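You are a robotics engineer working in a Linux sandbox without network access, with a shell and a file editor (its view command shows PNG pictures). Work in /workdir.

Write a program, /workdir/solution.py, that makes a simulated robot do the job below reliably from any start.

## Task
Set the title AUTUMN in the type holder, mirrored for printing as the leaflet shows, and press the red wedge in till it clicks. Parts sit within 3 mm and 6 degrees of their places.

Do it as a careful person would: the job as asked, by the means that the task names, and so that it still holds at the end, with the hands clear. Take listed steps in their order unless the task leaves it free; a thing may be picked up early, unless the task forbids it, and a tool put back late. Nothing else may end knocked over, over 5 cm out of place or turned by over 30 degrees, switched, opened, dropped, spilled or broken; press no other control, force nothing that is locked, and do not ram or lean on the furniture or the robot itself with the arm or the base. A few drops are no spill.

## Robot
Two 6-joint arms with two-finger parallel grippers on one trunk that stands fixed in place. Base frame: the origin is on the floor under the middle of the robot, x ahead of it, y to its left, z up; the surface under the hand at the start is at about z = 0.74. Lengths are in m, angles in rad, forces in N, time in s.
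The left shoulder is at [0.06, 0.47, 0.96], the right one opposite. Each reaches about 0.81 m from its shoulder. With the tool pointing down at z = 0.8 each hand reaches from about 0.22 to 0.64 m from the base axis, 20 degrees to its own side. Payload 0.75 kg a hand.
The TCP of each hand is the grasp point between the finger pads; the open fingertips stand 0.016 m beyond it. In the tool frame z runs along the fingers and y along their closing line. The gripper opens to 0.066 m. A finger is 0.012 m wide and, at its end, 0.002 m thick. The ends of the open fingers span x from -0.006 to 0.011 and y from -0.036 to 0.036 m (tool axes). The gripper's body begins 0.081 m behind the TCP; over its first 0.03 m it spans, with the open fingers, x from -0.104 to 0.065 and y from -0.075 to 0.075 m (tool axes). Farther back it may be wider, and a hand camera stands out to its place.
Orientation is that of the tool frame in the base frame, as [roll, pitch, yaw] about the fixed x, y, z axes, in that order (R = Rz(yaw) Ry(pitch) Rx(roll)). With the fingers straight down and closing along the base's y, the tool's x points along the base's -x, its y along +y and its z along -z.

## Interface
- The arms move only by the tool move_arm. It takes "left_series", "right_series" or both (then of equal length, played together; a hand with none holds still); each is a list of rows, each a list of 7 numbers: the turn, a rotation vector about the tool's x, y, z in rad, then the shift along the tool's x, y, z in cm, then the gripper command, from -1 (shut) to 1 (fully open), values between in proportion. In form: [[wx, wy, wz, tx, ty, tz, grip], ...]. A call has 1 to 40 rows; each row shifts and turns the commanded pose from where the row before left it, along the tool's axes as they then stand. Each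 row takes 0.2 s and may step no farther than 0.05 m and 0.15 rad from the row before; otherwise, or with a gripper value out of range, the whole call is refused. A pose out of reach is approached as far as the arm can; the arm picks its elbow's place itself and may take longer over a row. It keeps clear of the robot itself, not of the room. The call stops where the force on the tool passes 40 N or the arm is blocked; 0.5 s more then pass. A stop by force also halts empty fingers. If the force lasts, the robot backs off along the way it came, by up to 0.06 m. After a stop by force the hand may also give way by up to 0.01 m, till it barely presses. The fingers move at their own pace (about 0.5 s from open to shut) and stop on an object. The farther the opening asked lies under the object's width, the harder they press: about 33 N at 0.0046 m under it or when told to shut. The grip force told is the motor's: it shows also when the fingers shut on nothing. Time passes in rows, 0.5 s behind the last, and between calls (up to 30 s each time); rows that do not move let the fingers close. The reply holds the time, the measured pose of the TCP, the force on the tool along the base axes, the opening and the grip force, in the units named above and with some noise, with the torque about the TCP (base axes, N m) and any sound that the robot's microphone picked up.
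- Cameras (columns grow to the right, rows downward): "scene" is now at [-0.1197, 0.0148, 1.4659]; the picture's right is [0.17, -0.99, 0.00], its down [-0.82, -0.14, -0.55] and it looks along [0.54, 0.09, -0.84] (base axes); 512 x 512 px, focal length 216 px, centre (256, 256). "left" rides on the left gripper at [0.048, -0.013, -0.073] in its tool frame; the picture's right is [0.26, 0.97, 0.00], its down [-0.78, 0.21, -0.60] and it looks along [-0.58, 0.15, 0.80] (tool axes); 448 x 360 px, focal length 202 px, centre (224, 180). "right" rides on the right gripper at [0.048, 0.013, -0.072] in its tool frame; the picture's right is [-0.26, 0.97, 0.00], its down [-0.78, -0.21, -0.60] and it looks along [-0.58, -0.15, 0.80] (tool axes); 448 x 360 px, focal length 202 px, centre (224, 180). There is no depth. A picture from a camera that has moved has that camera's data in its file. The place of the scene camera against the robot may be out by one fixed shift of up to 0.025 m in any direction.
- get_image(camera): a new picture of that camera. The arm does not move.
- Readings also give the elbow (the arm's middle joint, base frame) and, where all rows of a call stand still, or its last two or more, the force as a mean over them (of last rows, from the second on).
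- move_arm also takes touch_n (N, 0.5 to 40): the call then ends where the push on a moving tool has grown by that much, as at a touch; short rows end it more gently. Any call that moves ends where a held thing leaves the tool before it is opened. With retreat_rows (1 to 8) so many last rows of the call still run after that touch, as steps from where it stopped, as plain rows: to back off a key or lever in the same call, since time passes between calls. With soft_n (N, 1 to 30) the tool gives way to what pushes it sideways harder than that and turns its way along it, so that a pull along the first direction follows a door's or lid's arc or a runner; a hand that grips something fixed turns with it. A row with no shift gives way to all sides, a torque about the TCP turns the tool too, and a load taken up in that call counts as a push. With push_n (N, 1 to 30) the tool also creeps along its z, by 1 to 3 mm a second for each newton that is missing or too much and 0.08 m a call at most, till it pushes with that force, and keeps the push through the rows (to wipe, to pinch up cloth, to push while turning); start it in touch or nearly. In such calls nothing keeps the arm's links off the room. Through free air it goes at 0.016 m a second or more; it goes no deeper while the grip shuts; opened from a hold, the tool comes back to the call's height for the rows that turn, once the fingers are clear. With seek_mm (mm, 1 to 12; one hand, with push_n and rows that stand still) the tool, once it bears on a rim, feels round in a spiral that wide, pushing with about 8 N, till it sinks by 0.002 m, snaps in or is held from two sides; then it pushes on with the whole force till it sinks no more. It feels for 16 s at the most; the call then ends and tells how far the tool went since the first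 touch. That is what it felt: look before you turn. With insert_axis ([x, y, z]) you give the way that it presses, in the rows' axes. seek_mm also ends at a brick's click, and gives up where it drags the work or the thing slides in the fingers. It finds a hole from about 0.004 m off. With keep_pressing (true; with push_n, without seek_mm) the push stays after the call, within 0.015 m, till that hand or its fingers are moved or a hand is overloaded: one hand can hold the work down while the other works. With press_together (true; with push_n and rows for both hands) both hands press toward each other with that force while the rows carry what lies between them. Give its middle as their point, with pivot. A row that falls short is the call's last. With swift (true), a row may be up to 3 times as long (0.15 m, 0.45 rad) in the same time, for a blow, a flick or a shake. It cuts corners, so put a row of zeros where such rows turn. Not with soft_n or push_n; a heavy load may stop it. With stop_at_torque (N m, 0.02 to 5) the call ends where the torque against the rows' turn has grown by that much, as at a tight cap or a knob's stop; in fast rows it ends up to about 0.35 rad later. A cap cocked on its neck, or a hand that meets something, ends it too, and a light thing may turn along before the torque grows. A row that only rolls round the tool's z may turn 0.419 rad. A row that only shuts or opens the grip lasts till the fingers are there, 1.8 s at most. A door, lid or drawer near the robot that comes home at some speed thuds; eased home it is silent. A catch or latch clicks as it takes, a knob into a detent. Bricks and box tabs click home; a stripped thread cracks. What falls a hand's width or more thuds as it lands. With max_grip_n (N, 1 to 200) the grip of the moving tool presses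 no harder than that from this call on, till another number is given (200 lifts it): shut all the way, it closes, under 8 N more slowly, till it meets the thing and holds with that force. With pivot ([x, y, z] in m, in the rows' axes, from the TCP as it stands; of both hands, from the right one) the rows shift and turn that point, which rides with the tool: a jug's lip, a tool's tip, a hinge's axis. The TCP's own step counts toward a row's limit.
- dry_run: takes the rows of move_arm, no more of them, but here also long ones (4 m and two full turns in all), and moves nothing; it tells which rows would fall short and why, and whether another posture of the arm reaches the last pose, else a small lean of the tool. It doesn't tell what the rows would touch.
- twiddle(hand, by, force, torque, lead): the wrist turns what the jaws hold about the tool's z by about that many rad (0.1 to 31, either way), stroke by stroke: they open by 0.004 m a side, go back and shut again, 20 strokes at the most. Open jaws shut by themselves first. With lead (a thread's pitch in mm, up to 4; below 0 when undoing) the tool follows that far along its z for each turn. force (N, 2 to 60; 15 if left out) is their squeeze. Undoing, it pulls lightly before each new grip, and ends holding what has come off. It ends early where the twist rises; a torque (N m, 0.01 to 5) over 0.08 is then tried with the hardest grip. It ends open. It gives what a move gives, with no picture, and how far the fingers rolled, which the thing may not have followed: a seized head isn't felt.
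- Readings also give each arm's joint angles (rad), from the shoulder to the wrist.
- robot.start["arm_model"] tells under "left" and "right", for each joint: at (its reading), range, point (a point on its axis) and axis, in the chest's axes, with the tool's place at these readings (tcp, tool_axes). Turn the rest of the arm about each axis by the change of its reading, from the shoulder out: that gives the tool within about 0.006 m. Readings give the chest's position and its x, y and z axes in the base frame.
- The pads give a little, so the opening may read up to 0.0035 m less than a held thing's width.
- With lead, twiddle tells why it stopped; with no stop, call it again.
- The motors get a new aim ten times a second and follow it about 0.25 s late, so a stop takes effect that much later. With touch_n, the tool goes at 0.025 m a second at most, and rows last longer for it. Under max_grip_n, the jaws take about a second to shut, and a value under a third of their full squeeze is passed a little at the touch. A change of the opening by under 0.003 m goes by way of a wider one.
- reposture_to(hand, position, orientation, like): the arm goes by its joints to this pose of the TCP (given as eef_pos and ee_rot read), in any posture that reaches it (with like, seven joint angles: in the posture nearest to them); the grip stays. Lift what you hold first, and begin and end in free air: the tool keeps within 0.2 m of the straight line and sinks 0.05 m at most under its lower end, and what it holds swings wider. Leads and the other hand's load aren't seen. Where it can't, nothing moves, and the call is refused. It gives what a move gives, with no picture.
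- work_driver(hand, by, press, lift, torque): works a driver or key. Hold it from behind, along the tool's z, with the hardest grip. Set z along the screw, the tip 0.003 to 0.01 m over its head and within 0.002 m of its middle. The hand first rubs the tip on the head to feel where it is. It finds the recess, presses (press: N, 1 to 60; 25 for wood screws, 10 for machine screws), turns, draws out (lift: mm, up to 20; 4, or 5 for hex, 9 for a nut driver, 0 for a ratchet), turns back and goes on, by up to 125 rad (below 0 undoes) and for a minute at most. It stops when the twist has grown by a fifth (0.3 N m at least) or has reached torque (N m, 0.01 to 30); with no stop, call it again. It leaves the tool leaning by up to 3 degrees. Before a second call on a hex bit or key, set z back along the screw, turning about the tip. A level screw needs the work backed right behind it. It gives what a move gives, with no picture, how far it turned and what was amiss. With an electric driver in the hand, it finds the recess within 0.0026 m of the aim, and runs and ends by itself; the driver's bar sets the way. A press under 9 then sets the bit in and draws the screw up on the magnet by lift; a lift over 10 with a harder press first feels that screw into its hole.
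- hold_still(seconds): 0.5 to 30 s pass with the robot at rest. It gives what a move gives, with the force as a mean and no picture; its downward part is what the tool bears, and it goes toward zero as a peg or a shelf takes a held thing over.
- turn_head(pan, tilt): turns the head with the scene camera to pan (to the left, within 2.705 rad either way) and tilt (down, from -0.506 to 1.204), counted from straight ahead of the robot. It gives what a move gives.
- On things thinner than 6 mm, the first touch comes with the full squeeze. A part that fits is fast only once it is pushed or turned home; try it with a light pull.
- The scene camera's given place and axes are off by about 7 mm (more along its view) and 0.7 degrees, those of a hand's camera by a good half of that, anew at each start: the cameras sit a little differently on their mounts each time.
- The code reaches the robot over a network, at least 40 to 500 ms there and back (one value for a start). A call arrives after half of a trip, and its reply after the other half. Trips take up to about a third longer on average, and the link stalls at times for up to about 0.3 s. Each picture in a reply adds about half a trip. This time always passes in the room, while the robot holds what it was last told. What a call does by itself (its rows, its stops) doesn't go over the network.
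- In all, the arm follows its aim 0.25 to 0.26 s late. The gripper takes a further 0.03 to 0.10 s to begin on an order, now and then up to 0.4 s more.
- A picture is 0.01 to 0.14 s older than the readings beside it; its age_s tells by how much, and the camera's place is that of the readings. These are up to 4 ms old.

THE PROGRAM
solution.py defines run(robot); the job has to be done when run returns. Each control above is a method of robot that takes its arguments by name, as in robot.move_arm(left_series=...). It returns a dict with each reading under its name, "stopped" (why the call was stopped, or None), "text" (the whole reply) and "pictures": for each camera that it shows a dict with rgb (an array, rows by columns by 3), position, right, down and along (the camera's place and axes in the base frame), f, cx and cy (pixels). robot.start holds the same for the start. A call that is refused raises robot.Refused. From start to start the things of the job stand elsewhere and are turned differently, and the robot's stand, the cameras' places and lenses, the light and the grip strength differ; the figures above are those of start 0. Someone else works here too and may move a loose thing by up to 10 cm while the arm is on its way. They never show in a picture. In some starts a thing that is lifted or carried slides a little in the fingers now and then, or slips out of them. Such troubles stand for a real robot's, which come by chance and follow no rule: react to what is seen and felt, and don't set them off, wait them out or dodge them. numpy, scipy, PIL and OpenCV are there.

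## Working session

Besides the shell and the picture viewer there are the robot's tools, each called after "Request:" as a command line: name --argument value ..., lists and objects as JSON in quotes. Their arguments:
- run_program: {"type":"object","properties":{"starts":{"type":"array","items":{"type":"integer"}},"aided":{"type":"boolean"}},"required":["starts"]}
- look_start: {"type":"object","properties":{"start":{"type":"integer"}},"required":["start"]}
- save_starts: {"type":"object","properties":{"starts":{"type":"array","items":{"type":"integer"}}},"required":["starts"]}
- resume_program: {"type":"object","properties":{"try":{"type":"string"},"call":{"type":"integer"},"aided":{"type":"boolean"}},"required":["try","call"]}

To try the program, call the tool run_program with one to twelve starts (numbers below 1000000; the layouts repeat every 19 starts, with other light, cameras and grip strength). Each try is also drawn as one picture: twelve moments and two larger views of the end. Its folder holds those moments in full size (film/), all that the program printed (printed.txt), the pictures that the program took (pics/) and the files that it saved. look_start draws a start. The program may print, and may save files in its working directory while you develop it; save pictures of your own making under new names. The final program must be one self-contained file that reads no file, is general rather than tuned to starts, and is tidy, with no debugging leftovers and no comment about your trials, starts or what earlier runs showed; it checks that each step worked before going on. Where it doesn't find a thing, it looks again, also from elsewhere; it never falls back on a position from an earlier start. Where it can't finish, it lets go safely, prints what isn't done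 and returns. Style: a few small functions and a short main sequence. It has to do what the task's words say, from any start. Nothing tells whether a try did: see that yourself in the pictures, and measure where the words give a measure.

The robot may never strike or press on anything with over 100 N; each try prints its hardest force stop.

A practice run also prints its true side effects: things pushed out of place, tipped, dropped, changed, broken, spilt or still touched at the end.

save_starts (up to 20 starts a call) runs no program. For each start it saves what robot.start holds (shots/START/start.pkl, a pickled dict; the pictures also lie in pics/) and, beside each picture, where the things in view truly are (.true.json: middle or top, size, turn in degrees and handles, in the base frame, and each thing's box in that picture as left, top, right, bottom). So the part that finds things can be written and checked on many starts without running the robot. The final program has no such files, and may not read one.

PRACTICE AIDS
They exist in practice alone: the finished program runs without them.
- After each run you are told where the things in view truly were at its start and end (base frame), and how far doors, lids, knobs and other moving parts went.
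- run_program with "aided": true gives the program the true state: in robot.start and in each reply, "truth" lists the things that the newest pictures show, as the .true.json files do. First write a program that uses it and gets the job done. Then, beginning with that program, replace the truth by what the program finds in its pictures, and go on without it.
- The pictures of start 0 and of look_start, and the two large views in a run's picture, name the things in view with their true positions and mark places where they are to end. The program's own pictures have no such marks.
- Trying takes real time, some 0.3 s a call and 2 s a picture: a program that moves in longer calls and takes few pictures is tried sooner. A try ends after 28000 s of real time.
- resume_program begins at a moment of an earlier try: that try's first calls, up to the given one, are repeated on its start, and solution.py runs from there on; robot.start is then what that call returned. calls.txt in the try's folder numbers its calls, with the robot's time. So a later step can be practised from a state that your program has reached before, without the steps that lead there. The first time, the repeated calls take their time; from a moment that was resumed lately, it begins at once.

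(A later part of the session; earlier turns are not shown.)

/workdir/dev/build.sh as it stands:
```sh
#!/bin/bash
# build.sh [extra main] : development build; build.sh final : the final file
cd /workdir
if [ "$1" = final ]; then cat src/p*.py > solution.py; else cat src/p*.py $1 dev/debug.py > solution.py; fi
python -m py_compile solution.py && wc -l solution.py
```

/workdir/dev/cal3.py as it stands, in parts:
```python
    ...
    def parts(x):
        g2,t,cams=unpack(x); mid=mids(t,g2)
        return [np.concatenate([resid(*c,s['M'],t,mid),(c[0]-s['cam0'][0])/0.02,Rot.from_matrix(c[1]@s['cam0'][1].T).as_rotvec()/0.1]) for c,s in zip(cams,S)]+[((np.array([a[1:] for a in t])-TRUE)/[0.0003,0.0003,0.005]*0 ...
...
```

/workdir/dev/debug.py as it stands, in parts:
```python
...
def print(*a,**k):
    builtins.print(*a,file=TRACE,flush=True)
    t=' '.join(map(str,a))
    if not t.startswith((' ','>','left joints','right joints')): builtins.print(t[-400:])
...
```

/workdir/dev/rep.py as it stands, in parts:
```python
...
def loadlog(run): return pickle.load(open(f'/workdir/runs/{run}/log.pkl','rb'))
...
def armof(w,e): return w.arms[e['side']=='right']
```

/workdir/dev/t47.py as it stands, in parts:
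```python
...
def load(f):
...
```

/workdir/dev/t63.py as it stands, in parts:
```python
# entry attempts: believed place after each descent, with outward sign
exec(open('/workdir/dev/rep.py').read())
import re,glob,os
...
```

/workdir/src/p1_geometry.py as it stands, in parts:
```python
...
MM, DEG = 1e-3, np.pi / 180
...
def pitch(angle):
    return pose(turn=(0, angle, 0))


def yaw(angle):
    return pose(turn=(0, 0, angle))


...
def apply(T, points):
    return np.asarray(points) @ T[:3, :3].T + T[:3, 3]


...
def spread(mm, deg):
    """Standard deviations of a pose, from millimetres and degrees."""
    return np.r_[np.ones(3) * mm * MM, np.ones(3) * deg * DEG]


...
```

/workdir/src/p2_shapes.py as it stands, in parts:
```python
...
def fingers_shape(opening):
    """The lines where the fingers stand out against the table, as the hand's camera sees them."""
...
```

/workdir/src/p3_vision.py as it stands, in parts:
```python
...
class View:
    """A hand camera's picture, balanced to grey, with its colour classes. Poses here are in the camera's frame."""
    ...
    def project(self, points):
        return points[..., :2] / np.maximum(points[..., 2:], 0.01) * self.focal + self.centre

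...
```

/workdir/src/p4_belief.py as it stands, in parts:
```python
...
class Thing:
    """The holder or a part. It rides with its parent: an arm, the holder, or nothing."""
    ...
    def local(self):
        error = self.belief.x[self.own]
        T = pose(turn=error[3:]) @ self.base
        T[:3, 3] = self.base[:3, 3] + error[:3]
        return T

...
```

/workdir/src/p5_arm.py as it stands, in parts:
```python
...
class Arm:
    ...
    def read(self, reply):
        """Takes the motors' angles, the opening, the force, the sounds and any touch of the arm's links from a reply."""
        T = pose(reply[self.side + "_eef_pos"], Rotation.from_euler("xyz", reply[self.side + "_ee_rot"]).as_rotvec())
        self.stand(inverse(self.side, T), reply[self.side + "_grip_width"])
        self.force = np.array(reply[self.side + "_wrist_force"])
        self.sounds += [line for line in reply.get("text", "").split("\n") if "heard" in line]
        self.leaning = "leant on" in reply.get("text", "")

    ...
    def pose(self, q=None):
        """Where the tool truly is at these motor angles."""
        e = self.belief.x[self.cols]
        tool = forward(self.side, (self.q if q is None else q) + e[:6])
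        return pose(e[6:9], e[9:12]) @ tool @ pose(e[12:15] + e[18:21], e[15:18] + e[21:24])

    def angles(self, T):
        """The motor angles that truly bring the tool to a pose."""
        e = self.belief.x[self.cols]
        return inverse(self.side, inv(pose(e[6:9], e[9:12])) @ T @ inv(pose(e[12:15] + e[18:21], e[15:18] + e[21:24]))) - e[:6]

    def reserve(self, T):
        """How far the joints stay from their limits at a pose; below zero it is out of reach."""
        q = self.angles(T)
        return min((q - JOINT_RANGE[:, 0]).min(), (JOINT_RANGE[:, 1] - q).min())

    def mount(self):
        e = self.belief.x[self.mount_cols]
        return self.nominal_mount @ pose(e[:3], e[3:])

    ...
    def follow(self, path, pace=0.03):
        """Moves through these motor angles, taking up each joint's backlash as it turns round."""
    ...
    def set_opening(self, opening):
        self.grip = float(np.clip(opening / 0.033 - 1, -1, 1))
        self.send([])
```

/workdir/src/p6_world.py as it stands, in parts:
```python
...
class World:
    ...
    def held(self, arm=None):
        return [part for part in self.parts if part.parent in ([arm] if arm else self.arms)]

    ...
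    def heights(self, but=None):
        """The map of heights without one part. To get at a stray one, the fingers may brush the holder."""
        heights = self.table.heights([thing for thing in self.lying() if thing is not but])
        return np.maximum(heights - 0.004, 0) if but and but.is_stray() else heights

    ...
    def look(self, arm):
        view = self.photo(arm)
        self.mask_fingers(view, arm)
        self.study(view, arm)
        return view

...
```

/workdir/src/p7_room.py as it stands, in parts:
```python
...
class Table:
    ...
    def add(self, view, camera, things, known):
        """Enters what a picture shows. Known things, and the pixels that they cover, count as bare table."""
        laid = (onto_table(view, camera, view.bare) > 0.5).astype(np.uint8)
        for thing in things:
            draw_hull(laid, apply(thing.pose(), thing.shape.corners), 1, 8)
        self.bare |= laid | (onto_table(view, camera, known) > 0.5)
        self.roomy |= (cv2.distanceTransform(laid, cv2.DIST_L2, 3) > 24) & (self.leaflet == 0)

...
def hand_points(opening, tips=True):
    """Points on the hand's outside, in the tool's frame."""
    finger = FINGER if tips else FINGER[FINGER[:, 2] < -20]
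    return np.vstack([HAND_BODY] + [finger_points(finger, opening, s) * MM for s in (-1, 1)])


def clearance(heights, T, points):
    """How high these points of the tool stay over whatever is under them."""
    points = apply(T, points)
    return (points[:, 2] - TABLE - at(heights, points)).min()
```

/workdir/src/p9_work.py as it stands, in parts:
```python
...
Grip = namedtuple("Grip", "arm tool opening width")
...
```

```bash
cd /workdir; cat > dev/m_side.py <<'EOF'


# ======================================================== development: side view of a stuck wedge
import pickle
def restore(robot,run,n):
    L=pickle.load(open(f'/workdir/runs/{run}/log.pkl','rb'))
    s=pickle.loads(L['log'][n]['before'])
    start=dict(robot.start)
    w=World(robot); w.belief.x,w.belief.P=s['x'].copy(),s['P'].copy()
    for a,d in zip(w.arms,s['arms']): vars(a).update(d)
    ts=[]; w.active=s.get('active') and w.arms[s['active']=='right']
    for d in s['things']:
        t=Thing.__new__(Thing); vars(t).update(d); t.belief=w.belief; ts.append(t)
        if t.kind=='holder': w.holder=t
        else: w.parts.append(t)
    for t in ts:
        if getattr(t,'grip',None): t.grip=Grip(w.arms[t.grip[0]=='right'],*t.grip[1:])
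        t.parent={None:None,'holder':w.holder,'left':w.arms[0],'right':w.arms[1]}[t.parent]
    vars(w.table).update({k:v.astype(np.float32 if k=='leaflet' else np.uint8) for k,v in L['table'].items()})
    return w
def side_poses(w,arm):
    target=apply(w.holder.pose(),(-0.072,0,0.035)); out=[]; heights=w.heights()
    for az,down,r in itertools.product((0,15,30),(28,35,45),(90,-90,0)):
        T=yaw(az*DEG)@pitch((90+down)*DEG)@yaw(np.pi+r*DEG)
        T[:3,3]=target-T[:3,:3]@np.array([0.033,0,0.068])
        c=clearance(heights,T,hand_points(0.0)); res=arm.reserve(T)
        if res>0.05 and c>0.008: out.append((az,down,r,round(c,3),round(res,2),T))
    return out
def run(robot):
    w=restore(robot,'030_start655802',118)
    w.look(w.arms[0])
    arm=w.arms[1]; w.arms[0].parked=True
    ps=side_poses(w,arm); arm.set_opening(0)
    done=set()
    for az,down,r,c,res,T in ps:
        if az in done: continue
        done.add(az); print('pose',az,down,r,c,res)
        arm.follow([arm.angles(pose((-0.03,-0.03,0.07))@T)])
        arm.follow([arm.angles(T)],pace=0.015)
        for k in range(3):
            pic=robot.get_image(camera='right')['pictures']['right']
            cv2.imwrite('side_%d_%d.png'%(az,k),pic['rgb'][...,::-1])
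        arm.follow([arm.angles(pose((-0.03,-0.03,0.07))@T)])
    w.look(w.arms[0])
EOF
cat > dev/t64.py <<'EOF'
exec(open('/workdir/dev/rep.py').read())
L=loadlog('030_start655802'); w=restore(L['log'][118]['before'],L)
src=open('dev/m_side.py').read(); exec(src[src.index('def side_poses'):src.index('def run')])
for p in side_poses(w,w.arms[1]): print(p[:5],p[5][:3,3],w.arms[1].angles(p[5]))
print(w.arms[1].q, w.arms[0].q)
p=w.held()[0]; T=inv(w.holder.pose())@w.arms[0].pose(); print(T); print(p.local())
EOF
python dev/t64.py
```

```text
(0, 28, -90, np.float64(0.035), np.float64(0.21)) [ 0.496 -0.021  0.807] [ 1.064  0.982  1.213 -1.39   0.924 -2.652]
(0, 35, -90, np.float64(0.05), np.float64(0.1)) [ 0.5   -0.021  0.814] [ 1.036  0.949  1.171 -1.192  0.88  -2.849]
(0, 35, 0, np.float64(0.015), np.float64(0.11)) [0.481 0.012 0.787] [ 1.096  1.079  1.003 -1.148  0.941 -1.298]
(0, 45, 0, np.float64(0.045), np.float64(0.14)) [0.484 0.012 0.8  ] [ 1.056  1.047  0.922 -0.861  0.954 -1.574]
(15, 28, 90, np.float64(0.035), np.float64(0.2)) [0.489 0.029 0.807] [ 1.069  0.994  1.19  -1.508  0.716  0.443]
(15, 28, -90, np.float64(0.03), np.float64(0.33)) [ 0.506 -0.035  0.807] [ 0.974  0.864  1.471 -1.768  0.656 -2.445]
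(15, 35, 90, np.float64(0.05), np.float64(0.22)) [0.493 0.03  0.814] [ 1.046  0.973  1.123 -1.221  0.683  0.153]
(15, 35, -90, np.float64(0.048), np.float64(0.19)) [ 0.511 -0.034  0.814] [ 0.951  0.834  1.413 -1.461  0.576 -2.762]
(15, 35, 0, np.float64(0.015), np.float64(0.27)) [ 0.484 -0.007  0.787] [ 1.026  0.917  1.353 -1.455  0.629 -1.14 ]
(15, 45, 90, np.float64(0.07), np.float64(0.2)) [0.501 0.032 0.823] [ 1.008  0.989  0.958 -0.791  0.754 -0.283]
(15, 45, 0, np.float64(0.045), np.float64(0.3)) [ 0.487 -0.006  0.8  ] [ 0.992  0.886  1.255 -0.979  0.622 -1.624]
(30, 28, 90, np.float64(0.03), np.float64(0.18)) [0.487 0.011 0.807] [ 0.982  0.871  1.459 -2.041  0.481  0.808]
(30, 28, -90, np.float64(0.024), np.float64(0.15)) [ 0.52  -0.046  0.807] [ 0.851  0.809  1.596 -2.368  0.454 -2.074]
(30, 35, 90, np.float64(0.05), np.float64(0.08)) [0.491 0.013 0.814] [ 0.966  0.848  1.387 -1.576  0.382  0.336]
(30, 45, 90, np.float64(0.07), np.float64(0.15)) [0.498 0.017 0.823] [ 0.942  0.857  1.223 -0.757  0.449 -0.492]
[ 0.528 -0.361  2.263  0.003  1.228  0.593] [ 0.544  1.158  0.709  0.776  1.027 -1.462]
[[-0.753 -0.006  0.658 -0.088]
 [-0.014  1.    -0.006  0.002]
 [-0.658 -0.014 -0.753  0.05 ]
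 [ 0.     0.     0.     1.   ]]
[[-0.76  -0.006 -0.65   0.01 ]
 [ 0.     1.    -0.009 -0.001]
 [ 0.65  -0.007 -0.76   0.028]
 [ 0.     0.     0.     1.   ]]
```

```bash
cd /workdir; sed -i 's/itertools.product((0,15,30),(28,35,45),(90,-90,0))/itertools.product((0,15,30),(28,35,45),(-90,))/' dev/m_side.py; dev/build.sh dev/m_side.py
```

```text
1729 solution.py
```

Request:
resume_program --try "030_start655802" --call 512 --aided true

```text
start 655802: the program ran to its end; ended at 994 s after 22 calls; force stops 0; side effects: type n is still touched; type wedge is still touched; picture: runs/031_start655802/film.png
truly, at the start (base frame, m): type holder middle [0.539, -0.045, 0.753], turned -94.0 degrees; letter-a type block middle [0.452, 0.051, 0.752], turned -21.0 degrees; letter-u type block middle [0.447, -0.057, 0.752], turned -85.0 degrees; letter-t type block middle [0.553, -0.239, 0.752], turned 165.0 degrees; letter-u type block middle [0.513, 0.151, 0.752], turned -163.0 degrees; letter-m type block middle [0.377, -0.125, 0.752], turned -133.0 degrees; letter-n type block middle [0.36, 0.065, 0.752], turned 128.0 degrees; locking wedge middle [0.489, -0.18, 0.75], turned -127.0 degrees; letter-w type block middle [0.376, -0.067, 0.752], turned -86.0 degrees; letter-v type block middle [0.431, -0.005, 0.752], turned -95.0 degrees; door lever middle [0.656, 0.411, 1.021], turned to -0.0 degrees (shut 0.0, open 40.0); stove pillar middle [0.396, -0.381, 0.773], turned -90.0 degrees; stove pillar middle [0.396, -0.427, 0.773], turned -90.0 degrees; pillar rack middle [0.396, -0.45, 0.746], turned -90.0 degrees; stove pillar middle [0.396, -0.473, 0.773], turned -90.0 degrees; type leaflet middle [0.695, -0.079, 0.873], turned -91.0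 degrees
truly, at the end (base frame, m): type holder middle [0.541, -0.049, 0.753], turned -94.0 degrees; letter-a type block middle [0.536, -0.119, 0.766], turned -94.0 degrees; letter-u type block middle [0.538, -0.095, 0.766], turned -94.0 degrees; letter-t type block middle [0.54, -0.073, 0.766], turned -95.0 degrees; letter-u type block middle [0.541, -0.052, 0.766], turned -95.0 degrees; letter-m type block middle [0.544, -0.025, 0.766], turned -95.0 degrees; letter-n type block middle [0.546, 0.004, 0.767], turned -95.0 degrees; locking wedge middle [0.548, 0.028, 0.771], turned 85.0 degrees; letter-v type block middle [0.428, -0.002, 0.752], turned -95.0 degrees; letter-w type block middle [0.376, -0.067, 0.752], turned -86.0 degrees; type leaflet middle [0.695, -0.079, 0.873], turned -91.0 degrees; stove pillar middle [0.396, -0.381, 0.773], turned -90.0 degrees; stove pillar middle [0.396, -0.427, 0.773], turned -90.0 degrees; tealight middle [0.536, -0.425, 0.747], turned -90.0 degrees; pillar rack middle [0.396, -0.45, 0.746], turned -90.0 degrees; stove pillar middle [0.396, -0.473, 0.773], turned -90.0 degrees
truly, parts that move: door lever turns from 0 (shut) to 40 (open) degrees: -0 at the start, -0 to -0 on the way, -0 at the end
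!! find_in_hand look 0 wedge True [3.7 0.3 -0.5 -0.0 -18.1 0.3]
pose 0 28 -90 0.034 0.21
pose 15 28 -90 0.03 0.33
pose 30 28 -90 0.024 0.15
latched False row AUTUMN done: calls 22 looks 2 real 80s
```

```bash
cd /workdir; python - <<'EOF'
import cv2,numpy as np
ims=[]
for az in (0,15,30):
    m=np.mean([cv2.imread(f'runs/031_start655802/side_{az}_{k}.png').astype(float) for k in range(3)],0)
    ims.append((255*(m/255)**0.7).astype(np.uint8))
cv2.imwrite('pics/a.png',np.hstack(ims))
EOF
```

```text
(no output)
```

View /workdir/pics/a.png

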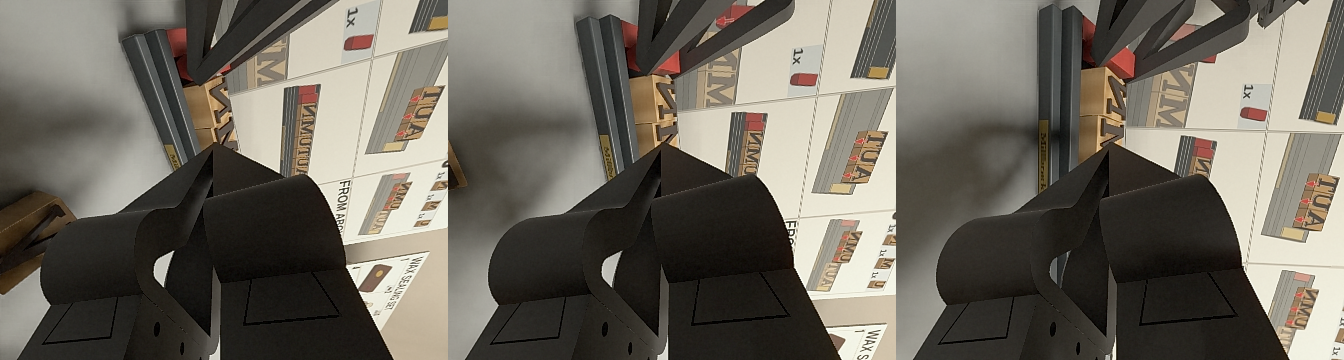

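```bash
cd /workdir; python - <<'EOF'
import cv2,numpy as np
ims=[]
for az,x0 in ((0,130),(15,130),(30,130)):
    m=np.mean([cv2.imread(f'runs/031_start655802/side_{az}_{k}.png').astype(float) for k in range(3)],0)
    m=(255*(m/255)**0.55).astype(np.uint8)[0:140,x0:x0+150]
    m=cv2.rotate(m,cv2.ROTATE_90_COUNTERCLOCKWISE)
    ims.append(cv2.resize(m,None,fx=4.6,fy=4.6,interpolation=cv2.INTER_CUBIC))
cv2.imwrite('pics/a.png',np.hstack(ims))
EOF
```

```text
(no output)
```

View /workdir/pics/a.png

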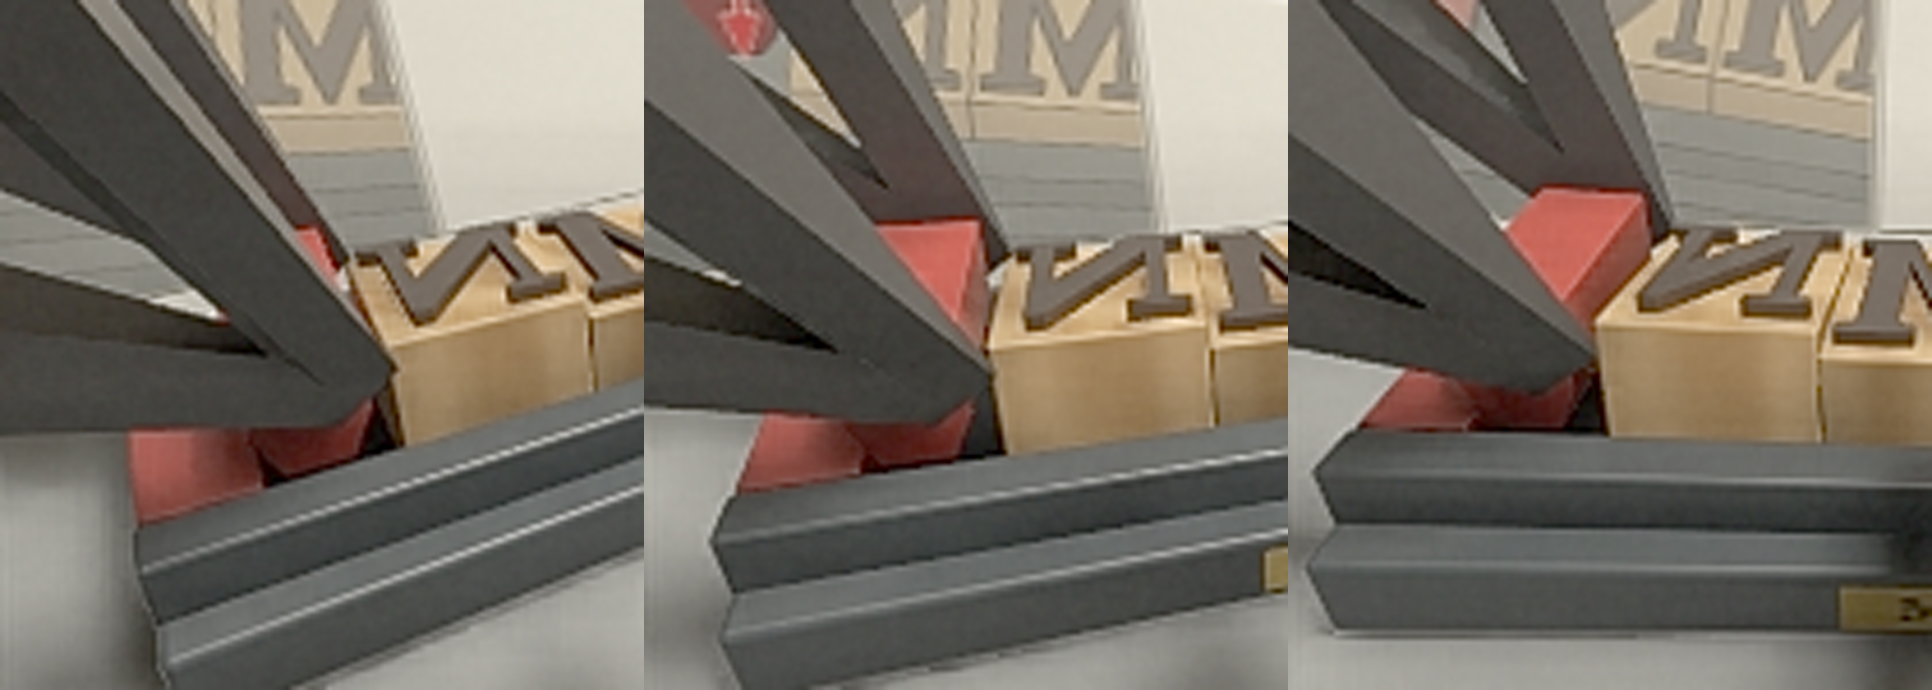

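```bash
cd /workdir; cat > dev/t65.py <<'EOF'
exec(open('/workdir/dev/rep.py').read())
ims=[]
for run,ns in [a.split(':') for a in sys.argv[1:]]:
    L=loadlog(run)
    for n in map(int,ns.split(',')):
        e=L['log'][n]; w=restore(e['before'],L); arm=armof(w,e); p=pic(e); v=View(p); s=2
        o=cv2.resize((255*(p['rgb']/255.)**0.55).astype(np.uint8),None,fx=s,fy=s,interpolation=cv2.INTER_CUBIC)
        for ed in fingers_shape(arm.opening).edges:
            for q in v.project(apply(inv(arm.mount()),ed[:2])): cv2.circle(o,tuple(int(x) for x in ((q+.5)*s-.5)*16),20,(0,255,0),-1,cv2.LINE_AA,4)
        cv2.putText(o,f'{run} {n} {arm.side} {arm.opening:.4f} f{p["f"]:.0f}',(10,30),0,0.8,(255,255,0),2)
        print(run,n,arm.side,(w.belief.x[arm.mount_cols]/spread(1,1)).round(1),(np.sqrt(np.diag(w.belief.P)[arm.mount_cols])/spread(1,1)).round(2),p['f'],p['cx'],p['cy'])
        ims.append(o)
while len(ims)%2: ims.append(ims[0]*0)
cv2.imwrite('pics/a.png',np.vstack([np.hstack(ims[i:i+2]) for i in range(0,len(ims),2)])[...,::-1])
EOF
grep -n "^> pick\|^  look" runs/030_start655802/trace.txt | cut -c1-60 | sed -n 1,20p;  grep -n "^> pick\|^  look 11[0-9]" runs/030_start655802/trace.txt | cut -c1-60 | tail -22
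```

```text
10:  look 0 call 3 l 0.8s N+0.98/64 W+0.93/83 U+0.91/21 U+0.
11:  look 1 call 5 l 0.9s N+0.98/74 W+0.98/89 V+0.98/62 U+0.
12:  look 2 call 7 l 1.3s U-0.88/76 U+0.88/76 holder+0.91/19
13:  look 3 call 10 r 1.1s N+1.00/86 W+1.00/24 M+0.97/90 T+0
14:  look 4 call 12 r 1.3s N+1.00/86 W+0.94/86 V+0.93/62 U+1
15:  look 5 call 14 r 2.0s V-1.00/18 U+1.00/71 T+0.97/68 wed
20:  look 6 call 16 r 0.3s T+1.00/62 jump [0.7 4.5 -0.5 0.1 
25:  look 7 call 18 r 0.9s N+0.98/86 W+1.00/71 V+0.93/58 U+1
27:> pick call 18  A left lean 10 open 46
30:  look 8 call 22 l 0.6s N+0.97/86 W-0.89/19 V+1.00/31 U+1
39:  look 9 call 29 l 0.3s N+0.90/86 V+0.96/34 U-1.00/18 A+0
44:  look 10 call 33 l 0.7s N+0.91/44 V+0.97/50 A+0.85/77 ju
51:> pick call 37  A right lean 10 open 46
54:  look 11 call 40 r 0.6s N+0.95/86 W+0.97/93 M+0.95/92 A+
60:  look 12 call 44 r 0.4s N+0.84/86 W+0.94/93 M+0.91/88 A+
65:  look 13 call 47 r 0.6s W+0.98/60 V+1.00/25 U+0.97/76 M+
70:  look 14 call 50 r 0.7s W+0.95/30 V-1.00/12 U+0.97/76 M+
73:  look 15 call 52 r 0.7s W-1.00/14 U+0.89/76 M+0.92/69 T+
81:  look 16 call 58 r 0.5s W-1.00/9 U+0.93/66 M+0.84/57 T+1
92:  look 17 call 68 r 0.8s W-1.00/14 U+0.82/68 M+0.86/98 T+
238:> pick call 170  M right lean 0 open 47
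260:> pick call 185  M right lean 40 open 46
303:> pick call 215  N right lean 20 open 43
327:> pick call 234  N right lean 40 open 46
375:> pick call 271  wedge right lean 0 open 46
399:> pick call 289  wedge left lean 40 open 46
656:  look 110 call 488 l 0.1s V+0.91/46 jump [1.0 -0.1 0.1 
660:  look 111 call 490 l 0.5s V-0.43/14 W+0.73/65 jump [0.2
665:  look 112 call 492 l 0.4s V+0.98/48 wedge+0.87/35 jump 
667:> pick call 492  wedge left lean -40 open 46
669:  look 113 call 494 l 0.1s wedge+0.81/35 jump [5.0 -1.4 
675:  look 114 call 498 l 0.1s wedge+1.00/35 jump [0.9 -0.2 
680:  look 115 call 501 l 0.6s N+0.73/34 U+0.74/27 T-0.87/8 
684:  look 116 call 503 l 0.5s N+0.83/25 U+0.77/27 U+0.85/15
687:  look 117 call 505 l 0.7s N-0.82/26 U+0.72/19 M+0.79/47
696:  look 118 call 512 l 0.8s N+0.72/35 U+0.84/13 M+0.89/54
704:  look 119 call 520 l 0.6s N+0.70/14 U+0.86/15 M+0.69/56
885:> pick call 662  wedge left lean 40 open 46
1085:> pick call 814  wedge left lean -35 open 46
1110:> pick call 832  wedge left lean 35 open 46
1304:> pick call 985  wedge left lean 40 open 46
1331:> pick call 1003  wedge left lean -40 open 46
```

```bash
cd /workdir; python dev/t65.py 030_start655802:2,113,114 029_start2012:2
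```

```text
030_start655802 2 left [-3.6 -2.1  6.2 -0.2 -0.1  0.3] [0.62 0.57 0.57 0.27 0.33 0.27] 202.3 224.0 180.0
030_start655802 113 left [-2.1 -0.6  4.2  0.1 -0.6  0.9] [0.45 0.39 0.44 0.17 0.24 0.21] 202.3 224.0 180.0
030_start655802 114 left [-2.  -0.6  3.9  0.1 -0.7  0.9] [0.44 0.39 0.44 0.17 0.24 0.21] 202.3 224.0 180.0
029_start2012 2 left [-2.3  0.5  3.9 -0.2 -0.1 -0.1] [0.48 0.46 0.48 0.25 0.26 0.17] 202.3 224.0 180.0
```

View /workdir/pics/a.png

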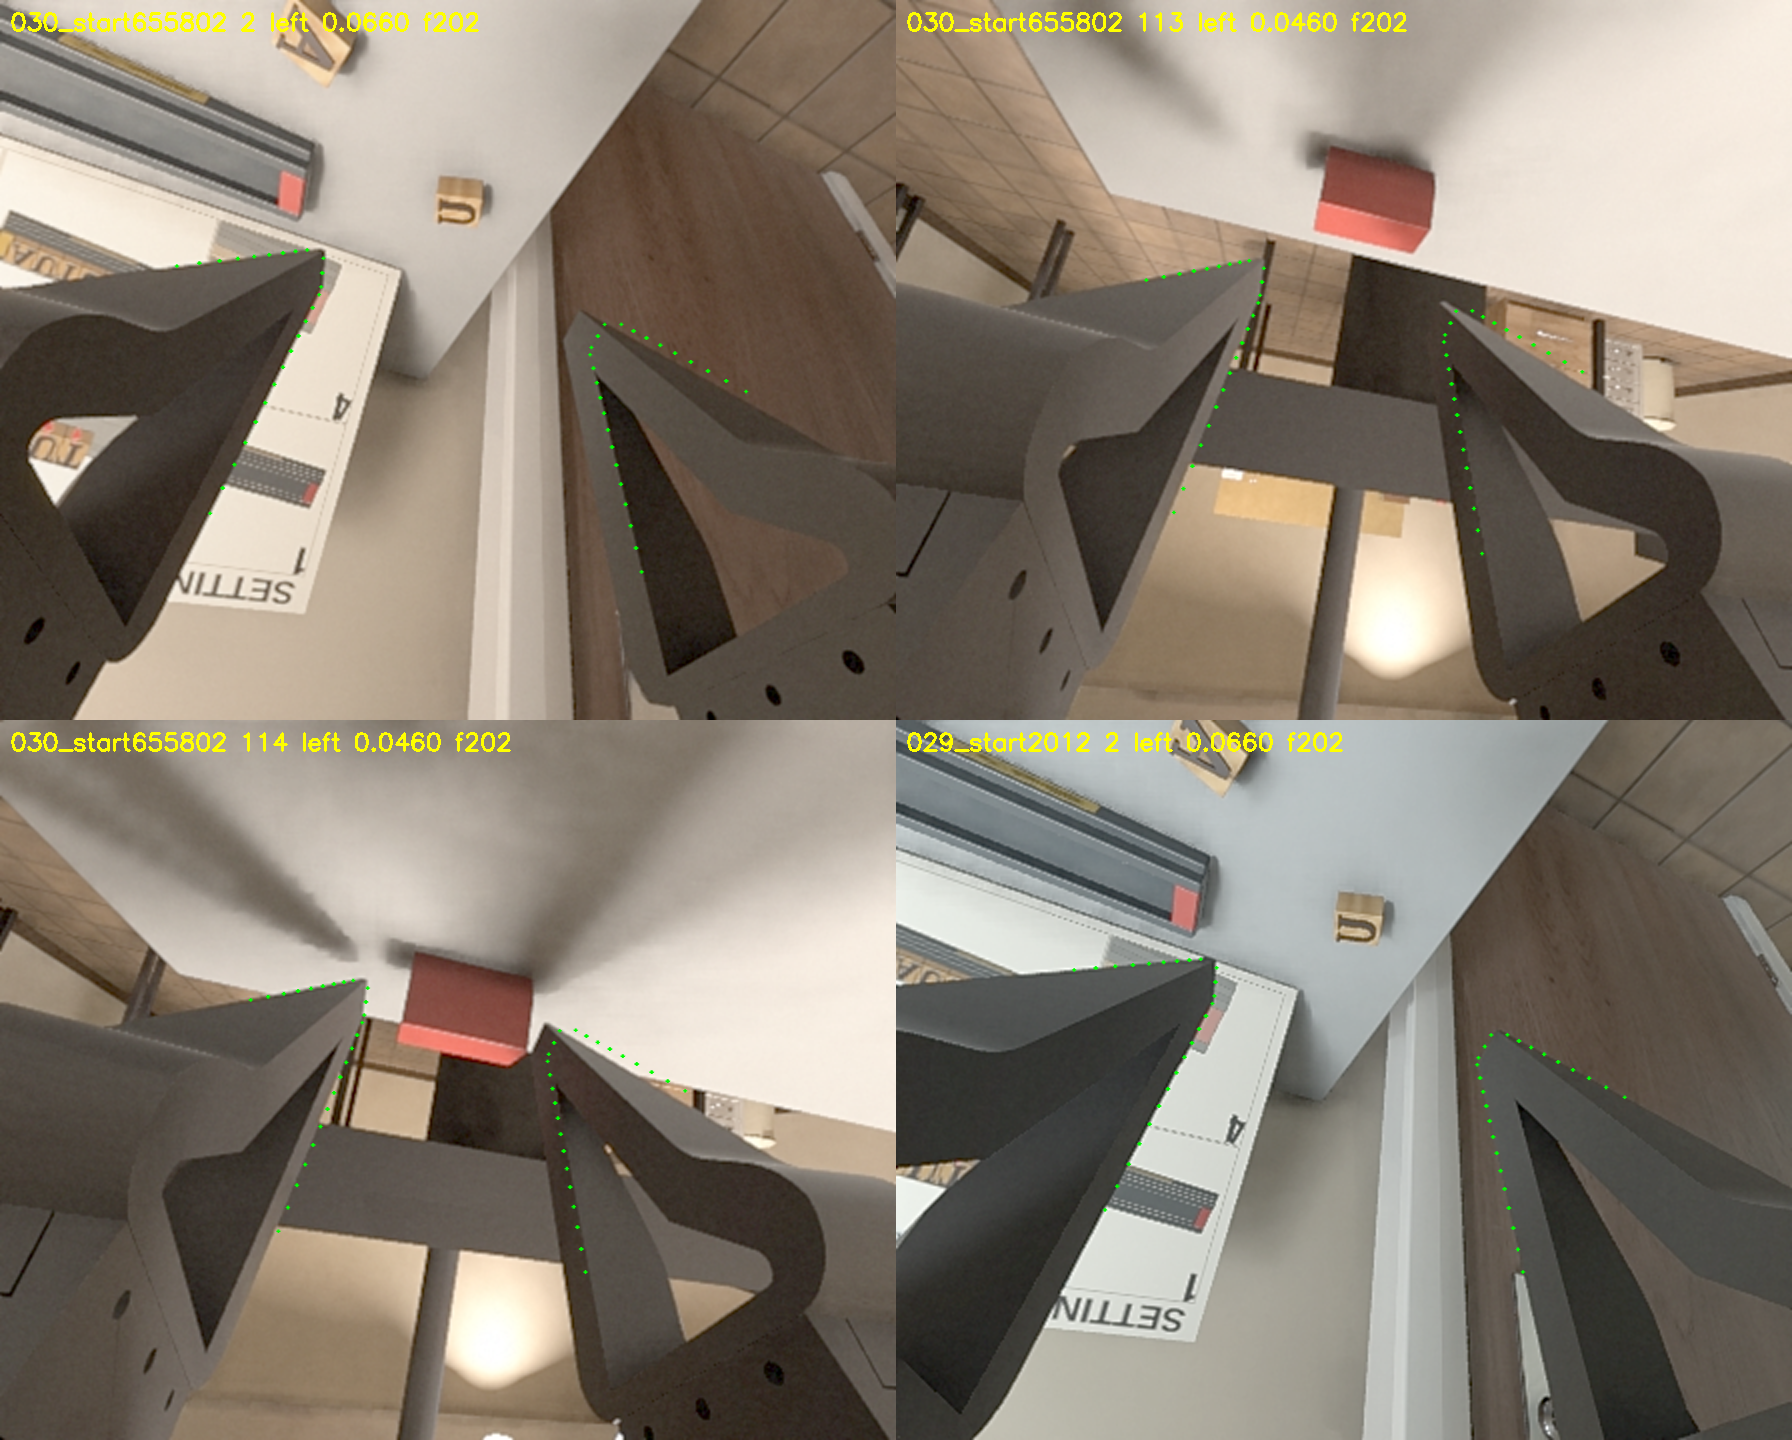

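```bash
cd /workdir; cat src/p3*.py; cat src/p4*.py; ls runs/*/log.pkl | wc -l; nproc
```

```text
# ---------------------------------------------------------------- measuring in one picture

Fit = namedtuple("Fit", "pose rows misses matched count")
WINDOW, PLAY = 48, 8
LYING = spread((3, 3, 0.1), (0.1, 0.1, 4))


class View:
    """A hand camera's picture, balanced to grey, with its colour classes. Poses here are in the camera's frame."""

    def __init__(self, picture):
        rgb = picture["rgb"].astype(np.float32)
        pixels = rgb.reshape(-1, 3)[::7] + 1
        pale = pixels[np.ptp(pixels, axis=1) < 0.25 * pixels.max(1)]
        pale = pale[pale.sum(1) >= 0.6 * np.percentile(pale.sum(1), 95)]
        self.rgb = rgb / np.median(pale / pale.mean(1, keepdims=True), axis=0) * (160 / np.median(pale))
        self.rgb = self.rgb.astype(np.float32)
        self.focal, self.centre = picture["f"], np.array([picture["cx"], picture["cy"]]) - 0.5
        r, g, b = cv2.GaussianBlur(self.rgb, (0, 0), 0.6).transpose(2, 0, 1)
        self.warmth, self.redness = (r - b) / (r + 15), (r - 2 * g + b) / (r + 15)
        self.free, self.lit = np.ones(rgb.shape[:2], np.uint8), cv2.dilate(r, np.ones((5, 5))) > 30
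        relief = cv2.morphologyEx(g, cv2.MORPH_GRADIENT, np.ones((3, 3)))
        self.plain = (self.warmth < 0.16) & (g > 75) & (relief < 16)

    @property
    def bare(self):
        """The pixels that show an even, pale surface."""
        return self.plain * self.free

    def project(self, points):
        return points[..., :2] / np.maximum(points[..., 2:], 0.01) * self.focal + self.centre

    def sample(self, image, pixels):
        """Values of an image at these pixels, zero outside it."""
        u, v = np.round(pixels).astype(int).T
        inside = (u > 2) & (v > 2) & (u < image.shape[1] - 3) & (v < image.shape[0] - 3)
        return image[v * inside, u * inside] * inside

    def cover(self, points, margin):
        """Rules out the pixels behind the hull of these points."""
        hull = cv2.convexHull(np.round(self.project(points)).astype(np.int32))
        cv2.fillConvexPoly(self.free, hull, 0)
        cv2.polylines(self.free, [hull], True, 0, 2 * margin + 1)


def hidden(points, blockers):
    """Which points lie behind one of the (shape, pose) pairs."""
    behind = np.zeros(len(points), bool)
    for shape, T in blockers:
        eye, local = inv(T)[:3, 3], apply(inv(T), points)
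        for solid in shape.solids:
            passes = (solid + (0.1 * MM, -0.1 * MM) - local[..., None]) / (eye - local + 1e-12)[..., None]
            behind |= np.maximum(passes.min(2).max(1), 0) < np.minimum(passes.max(2).min(1), 1)
    return behind


def visible_edges(view, shape, T, blockers, masked):
    """The edge pieces that should show, and whether each lies on an outline or is a crease."""
    edges = shape.edges
    middle = edges[:, :2].mean(1)
    front = np.einsum("nfk,nk->nf", edges[:, 2:4], inv(T)[:3, 3] - middle) > 0
    outline = (front[:, 0] != front[:, 1]) | ~edges[:, 3].any(1)
    keep = outline | (front.all(1) & (edges[:, 4, 0] >= 0))
    ends = apply(T, edges[:, :2])
    pixels = view.project(ends)
    keep &= (ends[..., 2].min(1) > 0.025) & (norm(pixels[:, 0] - pixels[:, 1], axis=1) > 1.2)
    keep &= view.sample(view.free if masked else view.lit, pixels.mean(1)) > 0
    keep[keep] = ~hidden(ends[keep].reshape(-1, 3), blockers + [(shape, T)]).reshape(-1, 2).any(1)
    return edges[keep], outline[keep]


def find_edges(view, edges, outline, T, radius):
    """Looks across each piece for its step in colour: gives normals, the steps' places along them, and weights."""
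    ends = view.project(apply(T, edges[:, :2]))
    along, middle = ends[:, 1] - ends[:, 0], ends.mean(1)
    normal = along[:, ::-1] * (1, -1) / norm(along, axis=1, keepdims=True)
    outside = view.project(apply(T, edges[:, :2].mean(1) + MM * edges[:, 2:4].sum(1))) - middle
    normal *= np.where((outside * normal).sum(1, keepdims=True) < 0, -1, 1)
    offsets = np.arange(-2 * radius - 3, 2 * radius + 4) / 2
    xy = middle[:, None, None] + normal[:, None, None] * offsets[:, None, None] + along[:, None, None] * np.linspace(-0.35, 0.35, 4)[:, None]
    strip = cv2.remap(view.rgb, xy.reshape(len(edges), -1, 2).astype(np.float32), None, cv2.INTER_CUBIC, borderMode=cv2.BORDER_REPLICATE)
    profile = strip.reshape(len(edges), len(offsets), -1, 3).mean(2)
    fall = profile[:, :-2] - profile[:, 2:]
    signed = outline & edges[:, 4].any(1)
    contrast, coloured = np.abs(fall.mean(2)), edges[:, 4].sum(1, keepdims=True) > -0.1
    step = np.where(signed[:, None], np.einsum("nok,nk->no", fall, edges[:, 4]) + 0.3 * contrast * coloured, contrast)
    before, here, after = step[:, :-2], step[:, 1:-1], step[:, 2:]
    merit = np.minimum(here, 25) * (here >= before) * (here > after) * np.exp(-(offsets[2:-2] / radius) ** 2)
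    best = np.arange(len(edges)), merit.argmax(1)
    offset = offsets[2:-2][best[1]] + 0.25 * (before - after)[best] / np.minimum((before - 2 * here + after)[best], -1e-6)
    weight = np.minimum(here[best] / 12, 1) * (merit[best] > 2) * np.where(outline | ~edges[:, 4].any(1), 1, 0.4)
    return normal, (middle * normal).sum(1) + np.where(weight > 0, offset, 0), weight


def fit_edges(view, shape, guess, doubt, blockers, radii, masked=True):
    """Moves a shape from a guess (with that covariance) onto its edges in the picture."""
    T, stiffness = guess, inv(doubt)
    edges, outline = visible_edges(view, shape, T, blockers, masked)
    for n, radius in enumerate(radii):
        if n == len(radii) - 2:
            edges, outline = visible_edges(view, shape, T, blockers, masked)
        if len(edges) < 8:
            return Fit(guess, None, None, 0, 0)
        normal, place, weight = find_edges(view, edges, outline, T, radius)
        middle = edges[:, :2].mean(1)
        for scale in (radius / 2, radius / 3, radius / 4):
            points = apply(T, middle)
            miss = place - (view.project(points) * normal).sum(1)
            pull = np.c_[normal, -(normal * points[:, :2]).sum(1) / points[:, 2]] * view.focal / points[:, 2:] @ T[:3, :3]
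            trust = weight / np.sqrt(1 + (miss / scale) ** 2) / (0.3 + scale)
            rows, misses = np.c_[pull, np.cross(middle, pull)] * trust[:, None], miss * trust
            change = np.linalg.solve(rows.T @ rows + stiffness, rows.T @ misses - stiffness @ gap(guess, T))
            T = T @ pose(change[:3], change[3:])
    Q, R = np.linalg.qr(rows)
    # Edges along a direction say nothing of a slip that way, so the share that is matched is the worse of x's and y's.
    sharp = outline | ~edges[:, 4].any(1)
    say = (pull[:, :2] ** 2 / (np.square(pull).sum(1, keepdims=True) + 1e-9) + 0.02) * sharp[:, None]
    matched = ((weight > 0) & (np.abs(miss) < 0.9)) @ say / (say.sum(0) + 1e-9)
    return Fit(T, R, Q.T @ (misses - rows @ change), matched.min(), sharp.sum())


def best_fit(view, shape, guess, doubt, blockers, masked=True):
    """Fits from the guess and, unless that is plainly right, from beside it: parallel edges can mislead."""
    doubt = doubt + np.diag(spread(0.7, 0.5) ** 2)
    best = fit_edges(view, shape, guess, doubt, blockers, (5, 4, 3, 2, 2), masked)
    for axis in (1, 0) if masked else (2, 0, 1):
        sigma, way = np.sqrt(doubt[axis, axis]), np.eye(3)[axis]
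        if best.count >= 10 and (best.matched < 0.8 or sigma > 1.2 * MM):
            starts = [best.pose @ pose(way * (gap(best.pose, guess)[axis] + k * max(1.1 * sigma, 2 * MM))) for k in (-2, -1, 1, 2)]
            fits = [best] + [fit_edges(view, shape, start, doubt, blockers, (5, 4, 3, 2, 2), masked) for start in starts]
            best = max(fits, key=lambda fit: fit.matched - 0.01 * gap(guess, fit.pose) @ inv(doubt) @ gap(guess, fit.pose))
    return best


def tint_of(view, kind):
    return view.redness if kind == "wedge" else view.warmth * (view.redness < 0.3)


def evidence(tint, faintest=0.4):
    """From +1 where a pixel has a part's tint to -1 where it hasn't, measured against the strongest tint nearby."""
    return np.clip((tint / np.maximum(cv2.dilate(tint, np.ones((7, 7))), faintest) - 0.5) * 4, -1, 1)


def sketch(shape, T, to_window):
    """For each pixel of a small window, its shares of the part's sides, its top and its letter."""
    def pixels(points):
        return np.round((to_window(apply(T, points)) * 3 + 1) * 16).astype(np.int32)

    canvas = np.zeros((3 * WINDOW, 3 * WINDOW, 3), np.uint8)
    cv2.fillConvexPoly(canvas, cv2.convexHull(pixels(shape.corners)), (255, 0, 0), shift=4)
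    cv2.fillConvexPoly(canvas, cv2.convexHull(pixels(shape.corners[shape.corners[:, 2] > 0.015])), (0, 255, 0), shift=4)
    for layer in shape.glyph:
        cv2.fillPoly(canvas, [pixels(line) for line in layer], (0, 0, 255), shift=4)
    return cv2.resize(canvas, (WINDOW, WINDOW), interpolation=cv2.INTER_AREA).astype(np.float32) / 255


def match_sketches(view, guesses, usable):
    """Slides each (kind, pose) guess over one spot of the picture: gives (gain, kind, pose), the best first."""
    kind, T = guesses[0]
    centre = apply(T, SHAPES[kind].corners.mean(0))
    zoom = WINDOW / 0.054 * centre[2] ** 2 / view.focal / norm(centre)
    corner = view.project(centre) * zoom - WINDOW / 2
    shift = np.float32([[zoom, 0, PLAY - corner[0]], [0, zoom, PLAY - corner[1]]])
    tint, red, weight = (cv2.warpAffine(image.astype(np.float32), shift, (WINDOW + 2 * PLAY,) * 2)
                         for image in (tint_of(view, kind), view.rgb[..., 0], usable))
    colour = evidence(tint, 0.3)
    light = np.clip((red / np.percentile(np.r_[red[colour * weight > 0], 1], 85) - 0.7) / 0.15, -1, 1)
    ink = -light * np.where(light < 0, 1, np.maximum(colour, 0.3))
    seen = np.dstack([colour, np.minimum(colour, light), ink]).astype(np.float32) * weight[..., None]
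    found = []
    for kind, T in guesses:
        drawn = sketch(SHAPES[kind], T, lambda points: view.project(points) * zoom - corner)
        _, gain, _, best = cv2.minMaxLoc(cv2.matchTemplate(seen, drawn, cv2.TM_CCORR))
        found.append((gain, kind, pose(np.r_[np.subtract(best, PLAY) / zoom * centre[2] / view.focal, 0]) @ T))
    return sorted(found, key=lambda entry: -entry[0])


def read_off(view, guesses, usable, blockers):
    """Picks, of many (kind, pose) guesses for one spot, the one that both colours and edges bear out. Gives its kind and fit."""
    rough = [(kind, fit_edges(view, SHAPES[kind], T, np.diag(spread(3, (2, 2, 5)) ** 2), blockers, (3, 2, 2)))
             for _, kind, T in match_sketches(view, guesses, usable)[:5]]
    enough = max(fit.matched for _, fit in rough) - 0.1
    _, kind, T = match_sketches(view, [(kind, fit.pose) for kind, fit in rough if fit.matched >= enough], usable)[0]
    return kind, fit_edges(view, SHAPES[kind], T, np.diag(spread(3, 2) ** 2), blockers, (2, 2, 2))


def fit_in_all(sights, shape, T):
    """Fits a part at about this pose in each (view, camera, blockers). Gives the mean score, and the pose from the best fit."""
    fits = [(fit_edges(view, shape, inv(camera) @ T, np.diag(spread(4, 5 if sights[1:] else 10) ** 2), blockers, (5, 3, 2, 2)), camera)
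            for view, camera, blockers in sights]
    fit, camera = max(fits, key=lambda entry: entry[0].matched * (entry[0].count > 20))
    return np.mean([fit.count * (fit.matched - 0.6) for fit, _ in fits]), camera @ fit.pose


def best_in_all(sights, shape, guesses, count):
    return sorted((fit_in_all(sights, shape, T) for T in guesses), key=lambda entry: -entry[0])[:count]


def any_way(shape, point):
    """Poses of a part's box about a point: on each face, flat or tilted."""
    tilts = [np.eye(4)] + [turn(angle * DEG) for turn in (roll, pitch) for angle in (-22, 22)]
    return [pose(point) @ yaw(angle * DEG) @ tilt @ face @ pose(-shape.corners.mean(0))
            for angle in range(0, 180, 15) for tilt in tilts for face in FACES[:3]]


def laid_flat(shape, T):
    """The nearest pose in which a part lies flat on the table."""
    axis, middle = T[:3, np.abs(T[2, :3]).argmax()], apply(T, shape.corners.mean(0))
    axis = axis * np.sign(axis[2])
    T = pose(middle, np.cross(axis, (0, 0, 1)) / np.sinc(np.arccos(min(axis[2], 1)) / np.pi)) @ pose(-middle) @ T
    return up(TABLE - apply(T, shape.corners)[:, 2].min()) @ T


def which_way_up(sights, shape, guesses):
    """The best of these poses and of their quarter turns, with its score and its doubt. Lying flat on the table is likeliest."""
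    middle = pose(shape.corners.mean(0))
    for count in (2, 1):
        guesses = [T @ middle @ turn @ inv(middle) for _, T in best_in_all(sights, shape, guesses, count) for turn in QUARTER_TURNS]
    score, T = best_in_all(sights, shape, guesses, 1)[0]
    flat_score, flat = best_in_all(sights, shape, [laid_flat(shape, guess) for guess in guesses], 1)[0]
    if flat_score > 0.75 * score and abs(apply(flat, shape.corners)[:, 2].min() - TABLE) < 0.007:
        return flat_score, laid_flat(shape, flat), LYING
    return score, T, spread(3, 4)


def blobs(mask, smallest=25):
    """Middles and areas of the patches of a mask."""
    mask = cv2.morphologyEx(mask.astype(np.uint8), cv2.MORPH_CLOSE, np.ones((3, 3)))
    _, _, stats, middles = cv2.connectedComponentsWithStats(mask)
    return [(middle, area) for middle, area in zip(middles[1:], stats[1:, 4]) if area >= smallest]


# ---------------------------------------------------------------- what is known

class Belief:
    """A Kalman filter over small errors; each user owns some of its columns."""

    def __init__(self):
        self.x, self.P = np.zeros(0), np.zeros((0, 0))

    def add(self, sigma):
        cols = np.arange(len(sigma)) + len(self.x)
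        self.x, self.P = np.pad(self.x, (0, len(sigma))), np.pad(self.P, (0, len(sigma)))
        self.blur(cols, sigma)
        return cols

    def blur(self, cols, sigma, keep=1.0):
        """Keeps that share of these errors and adds new doubt to them."""
        self.x[cols] *= keep
        self.P[cols] *= keep
        self.P[:, cols] *= keep
        self.P[cols, cols] += np.square(sigma)

    def expect(self, predict, cols):
        """A predicted pose, its slope in the errors, and its covariance."""
        T, slope = predict(), np.zeros((6, len(self.x)))
        for col in cols:
            self.x[col] += 1e-3
            slope[:, col] = gap(T, predict()) / 1e-3
            self.x[col] -= 1e-3
        return T, slope, slope @ self.P @ slope.T

    def absorb(self, predict, cols, fit, sigma, gate=30):
        """Takes in a fitted pose, unless it is too far from the predicted one."""
        T, slope, doubt = self.expect(predict, cols)
        surprise = fit.rows @ gap(T, fit.pose) + fit.misses
        weight = inv(fit.rows @ (doubt + np.diag(sigma ** 2)) @ fit.rows.T + np.eye(6))
        if surprise @ weight @ surprise > gate:
            return False
        link = self.P @ (fit.rows @ slope).T
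        self.x += link @ weight @ surprise
        self.P -= link @ weight @ link.T
        self.P = (self.P + self.P.T) / 2
        return True


ON_TABLE = spread((100, 100, 0.1), (0.1, 0.1, 30))


class Thing:
    """The holder or a part. It rides with its parent: an arm, the holder, or nothing."""

    def __init__(self, belief, kind, T):
        self.belief, self.kind, self.own = belief, kind, belief.add(np.zeros(6))
        self.clarity, self.seen, self.presses = 0, False, 0
        self.grip, self.steady, self.taken_from = None, False, None
        self.put(T, ON_TABLE)

    @property
    def shape(self):
        return SHAPES[self.kind]

    @property
    def cols(self):
        return np.r_[self.own, self.parent.cols] if self.parent else self.own

    def put(self, T, sigma, parent=None):
        self.base, self.parent = T, parent
        self.belief.blur(self.own, sigma, keep=0)

    def local(self):
        error = self.belief.x[self.own]
        T = pose(turn=error[3:]) @ self.base
        T[:3, 3] = self.base[:3, 3] + error[:3]
        return T

    def pose(self):
        return self.parent.pose() @ self.local() if self.parent else self.local()

    def solids(self):
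        """The corners of each of its boxes, the letter included."""
        letter = (TYPE_HIGH - BODY) * MM * bool(self.shape.glyph)
        return [apply(self.pose(), grid(x, y, z + (0, letter))) for x, y, z in self.shape.solids]

    def is_stray(self):
        """Whether it lies otherwise than upright on the table."""
        return self.pose()[2, 2] < 0.98 or self.pose()[2, 3] > TABLE + 0.005


108
2
```

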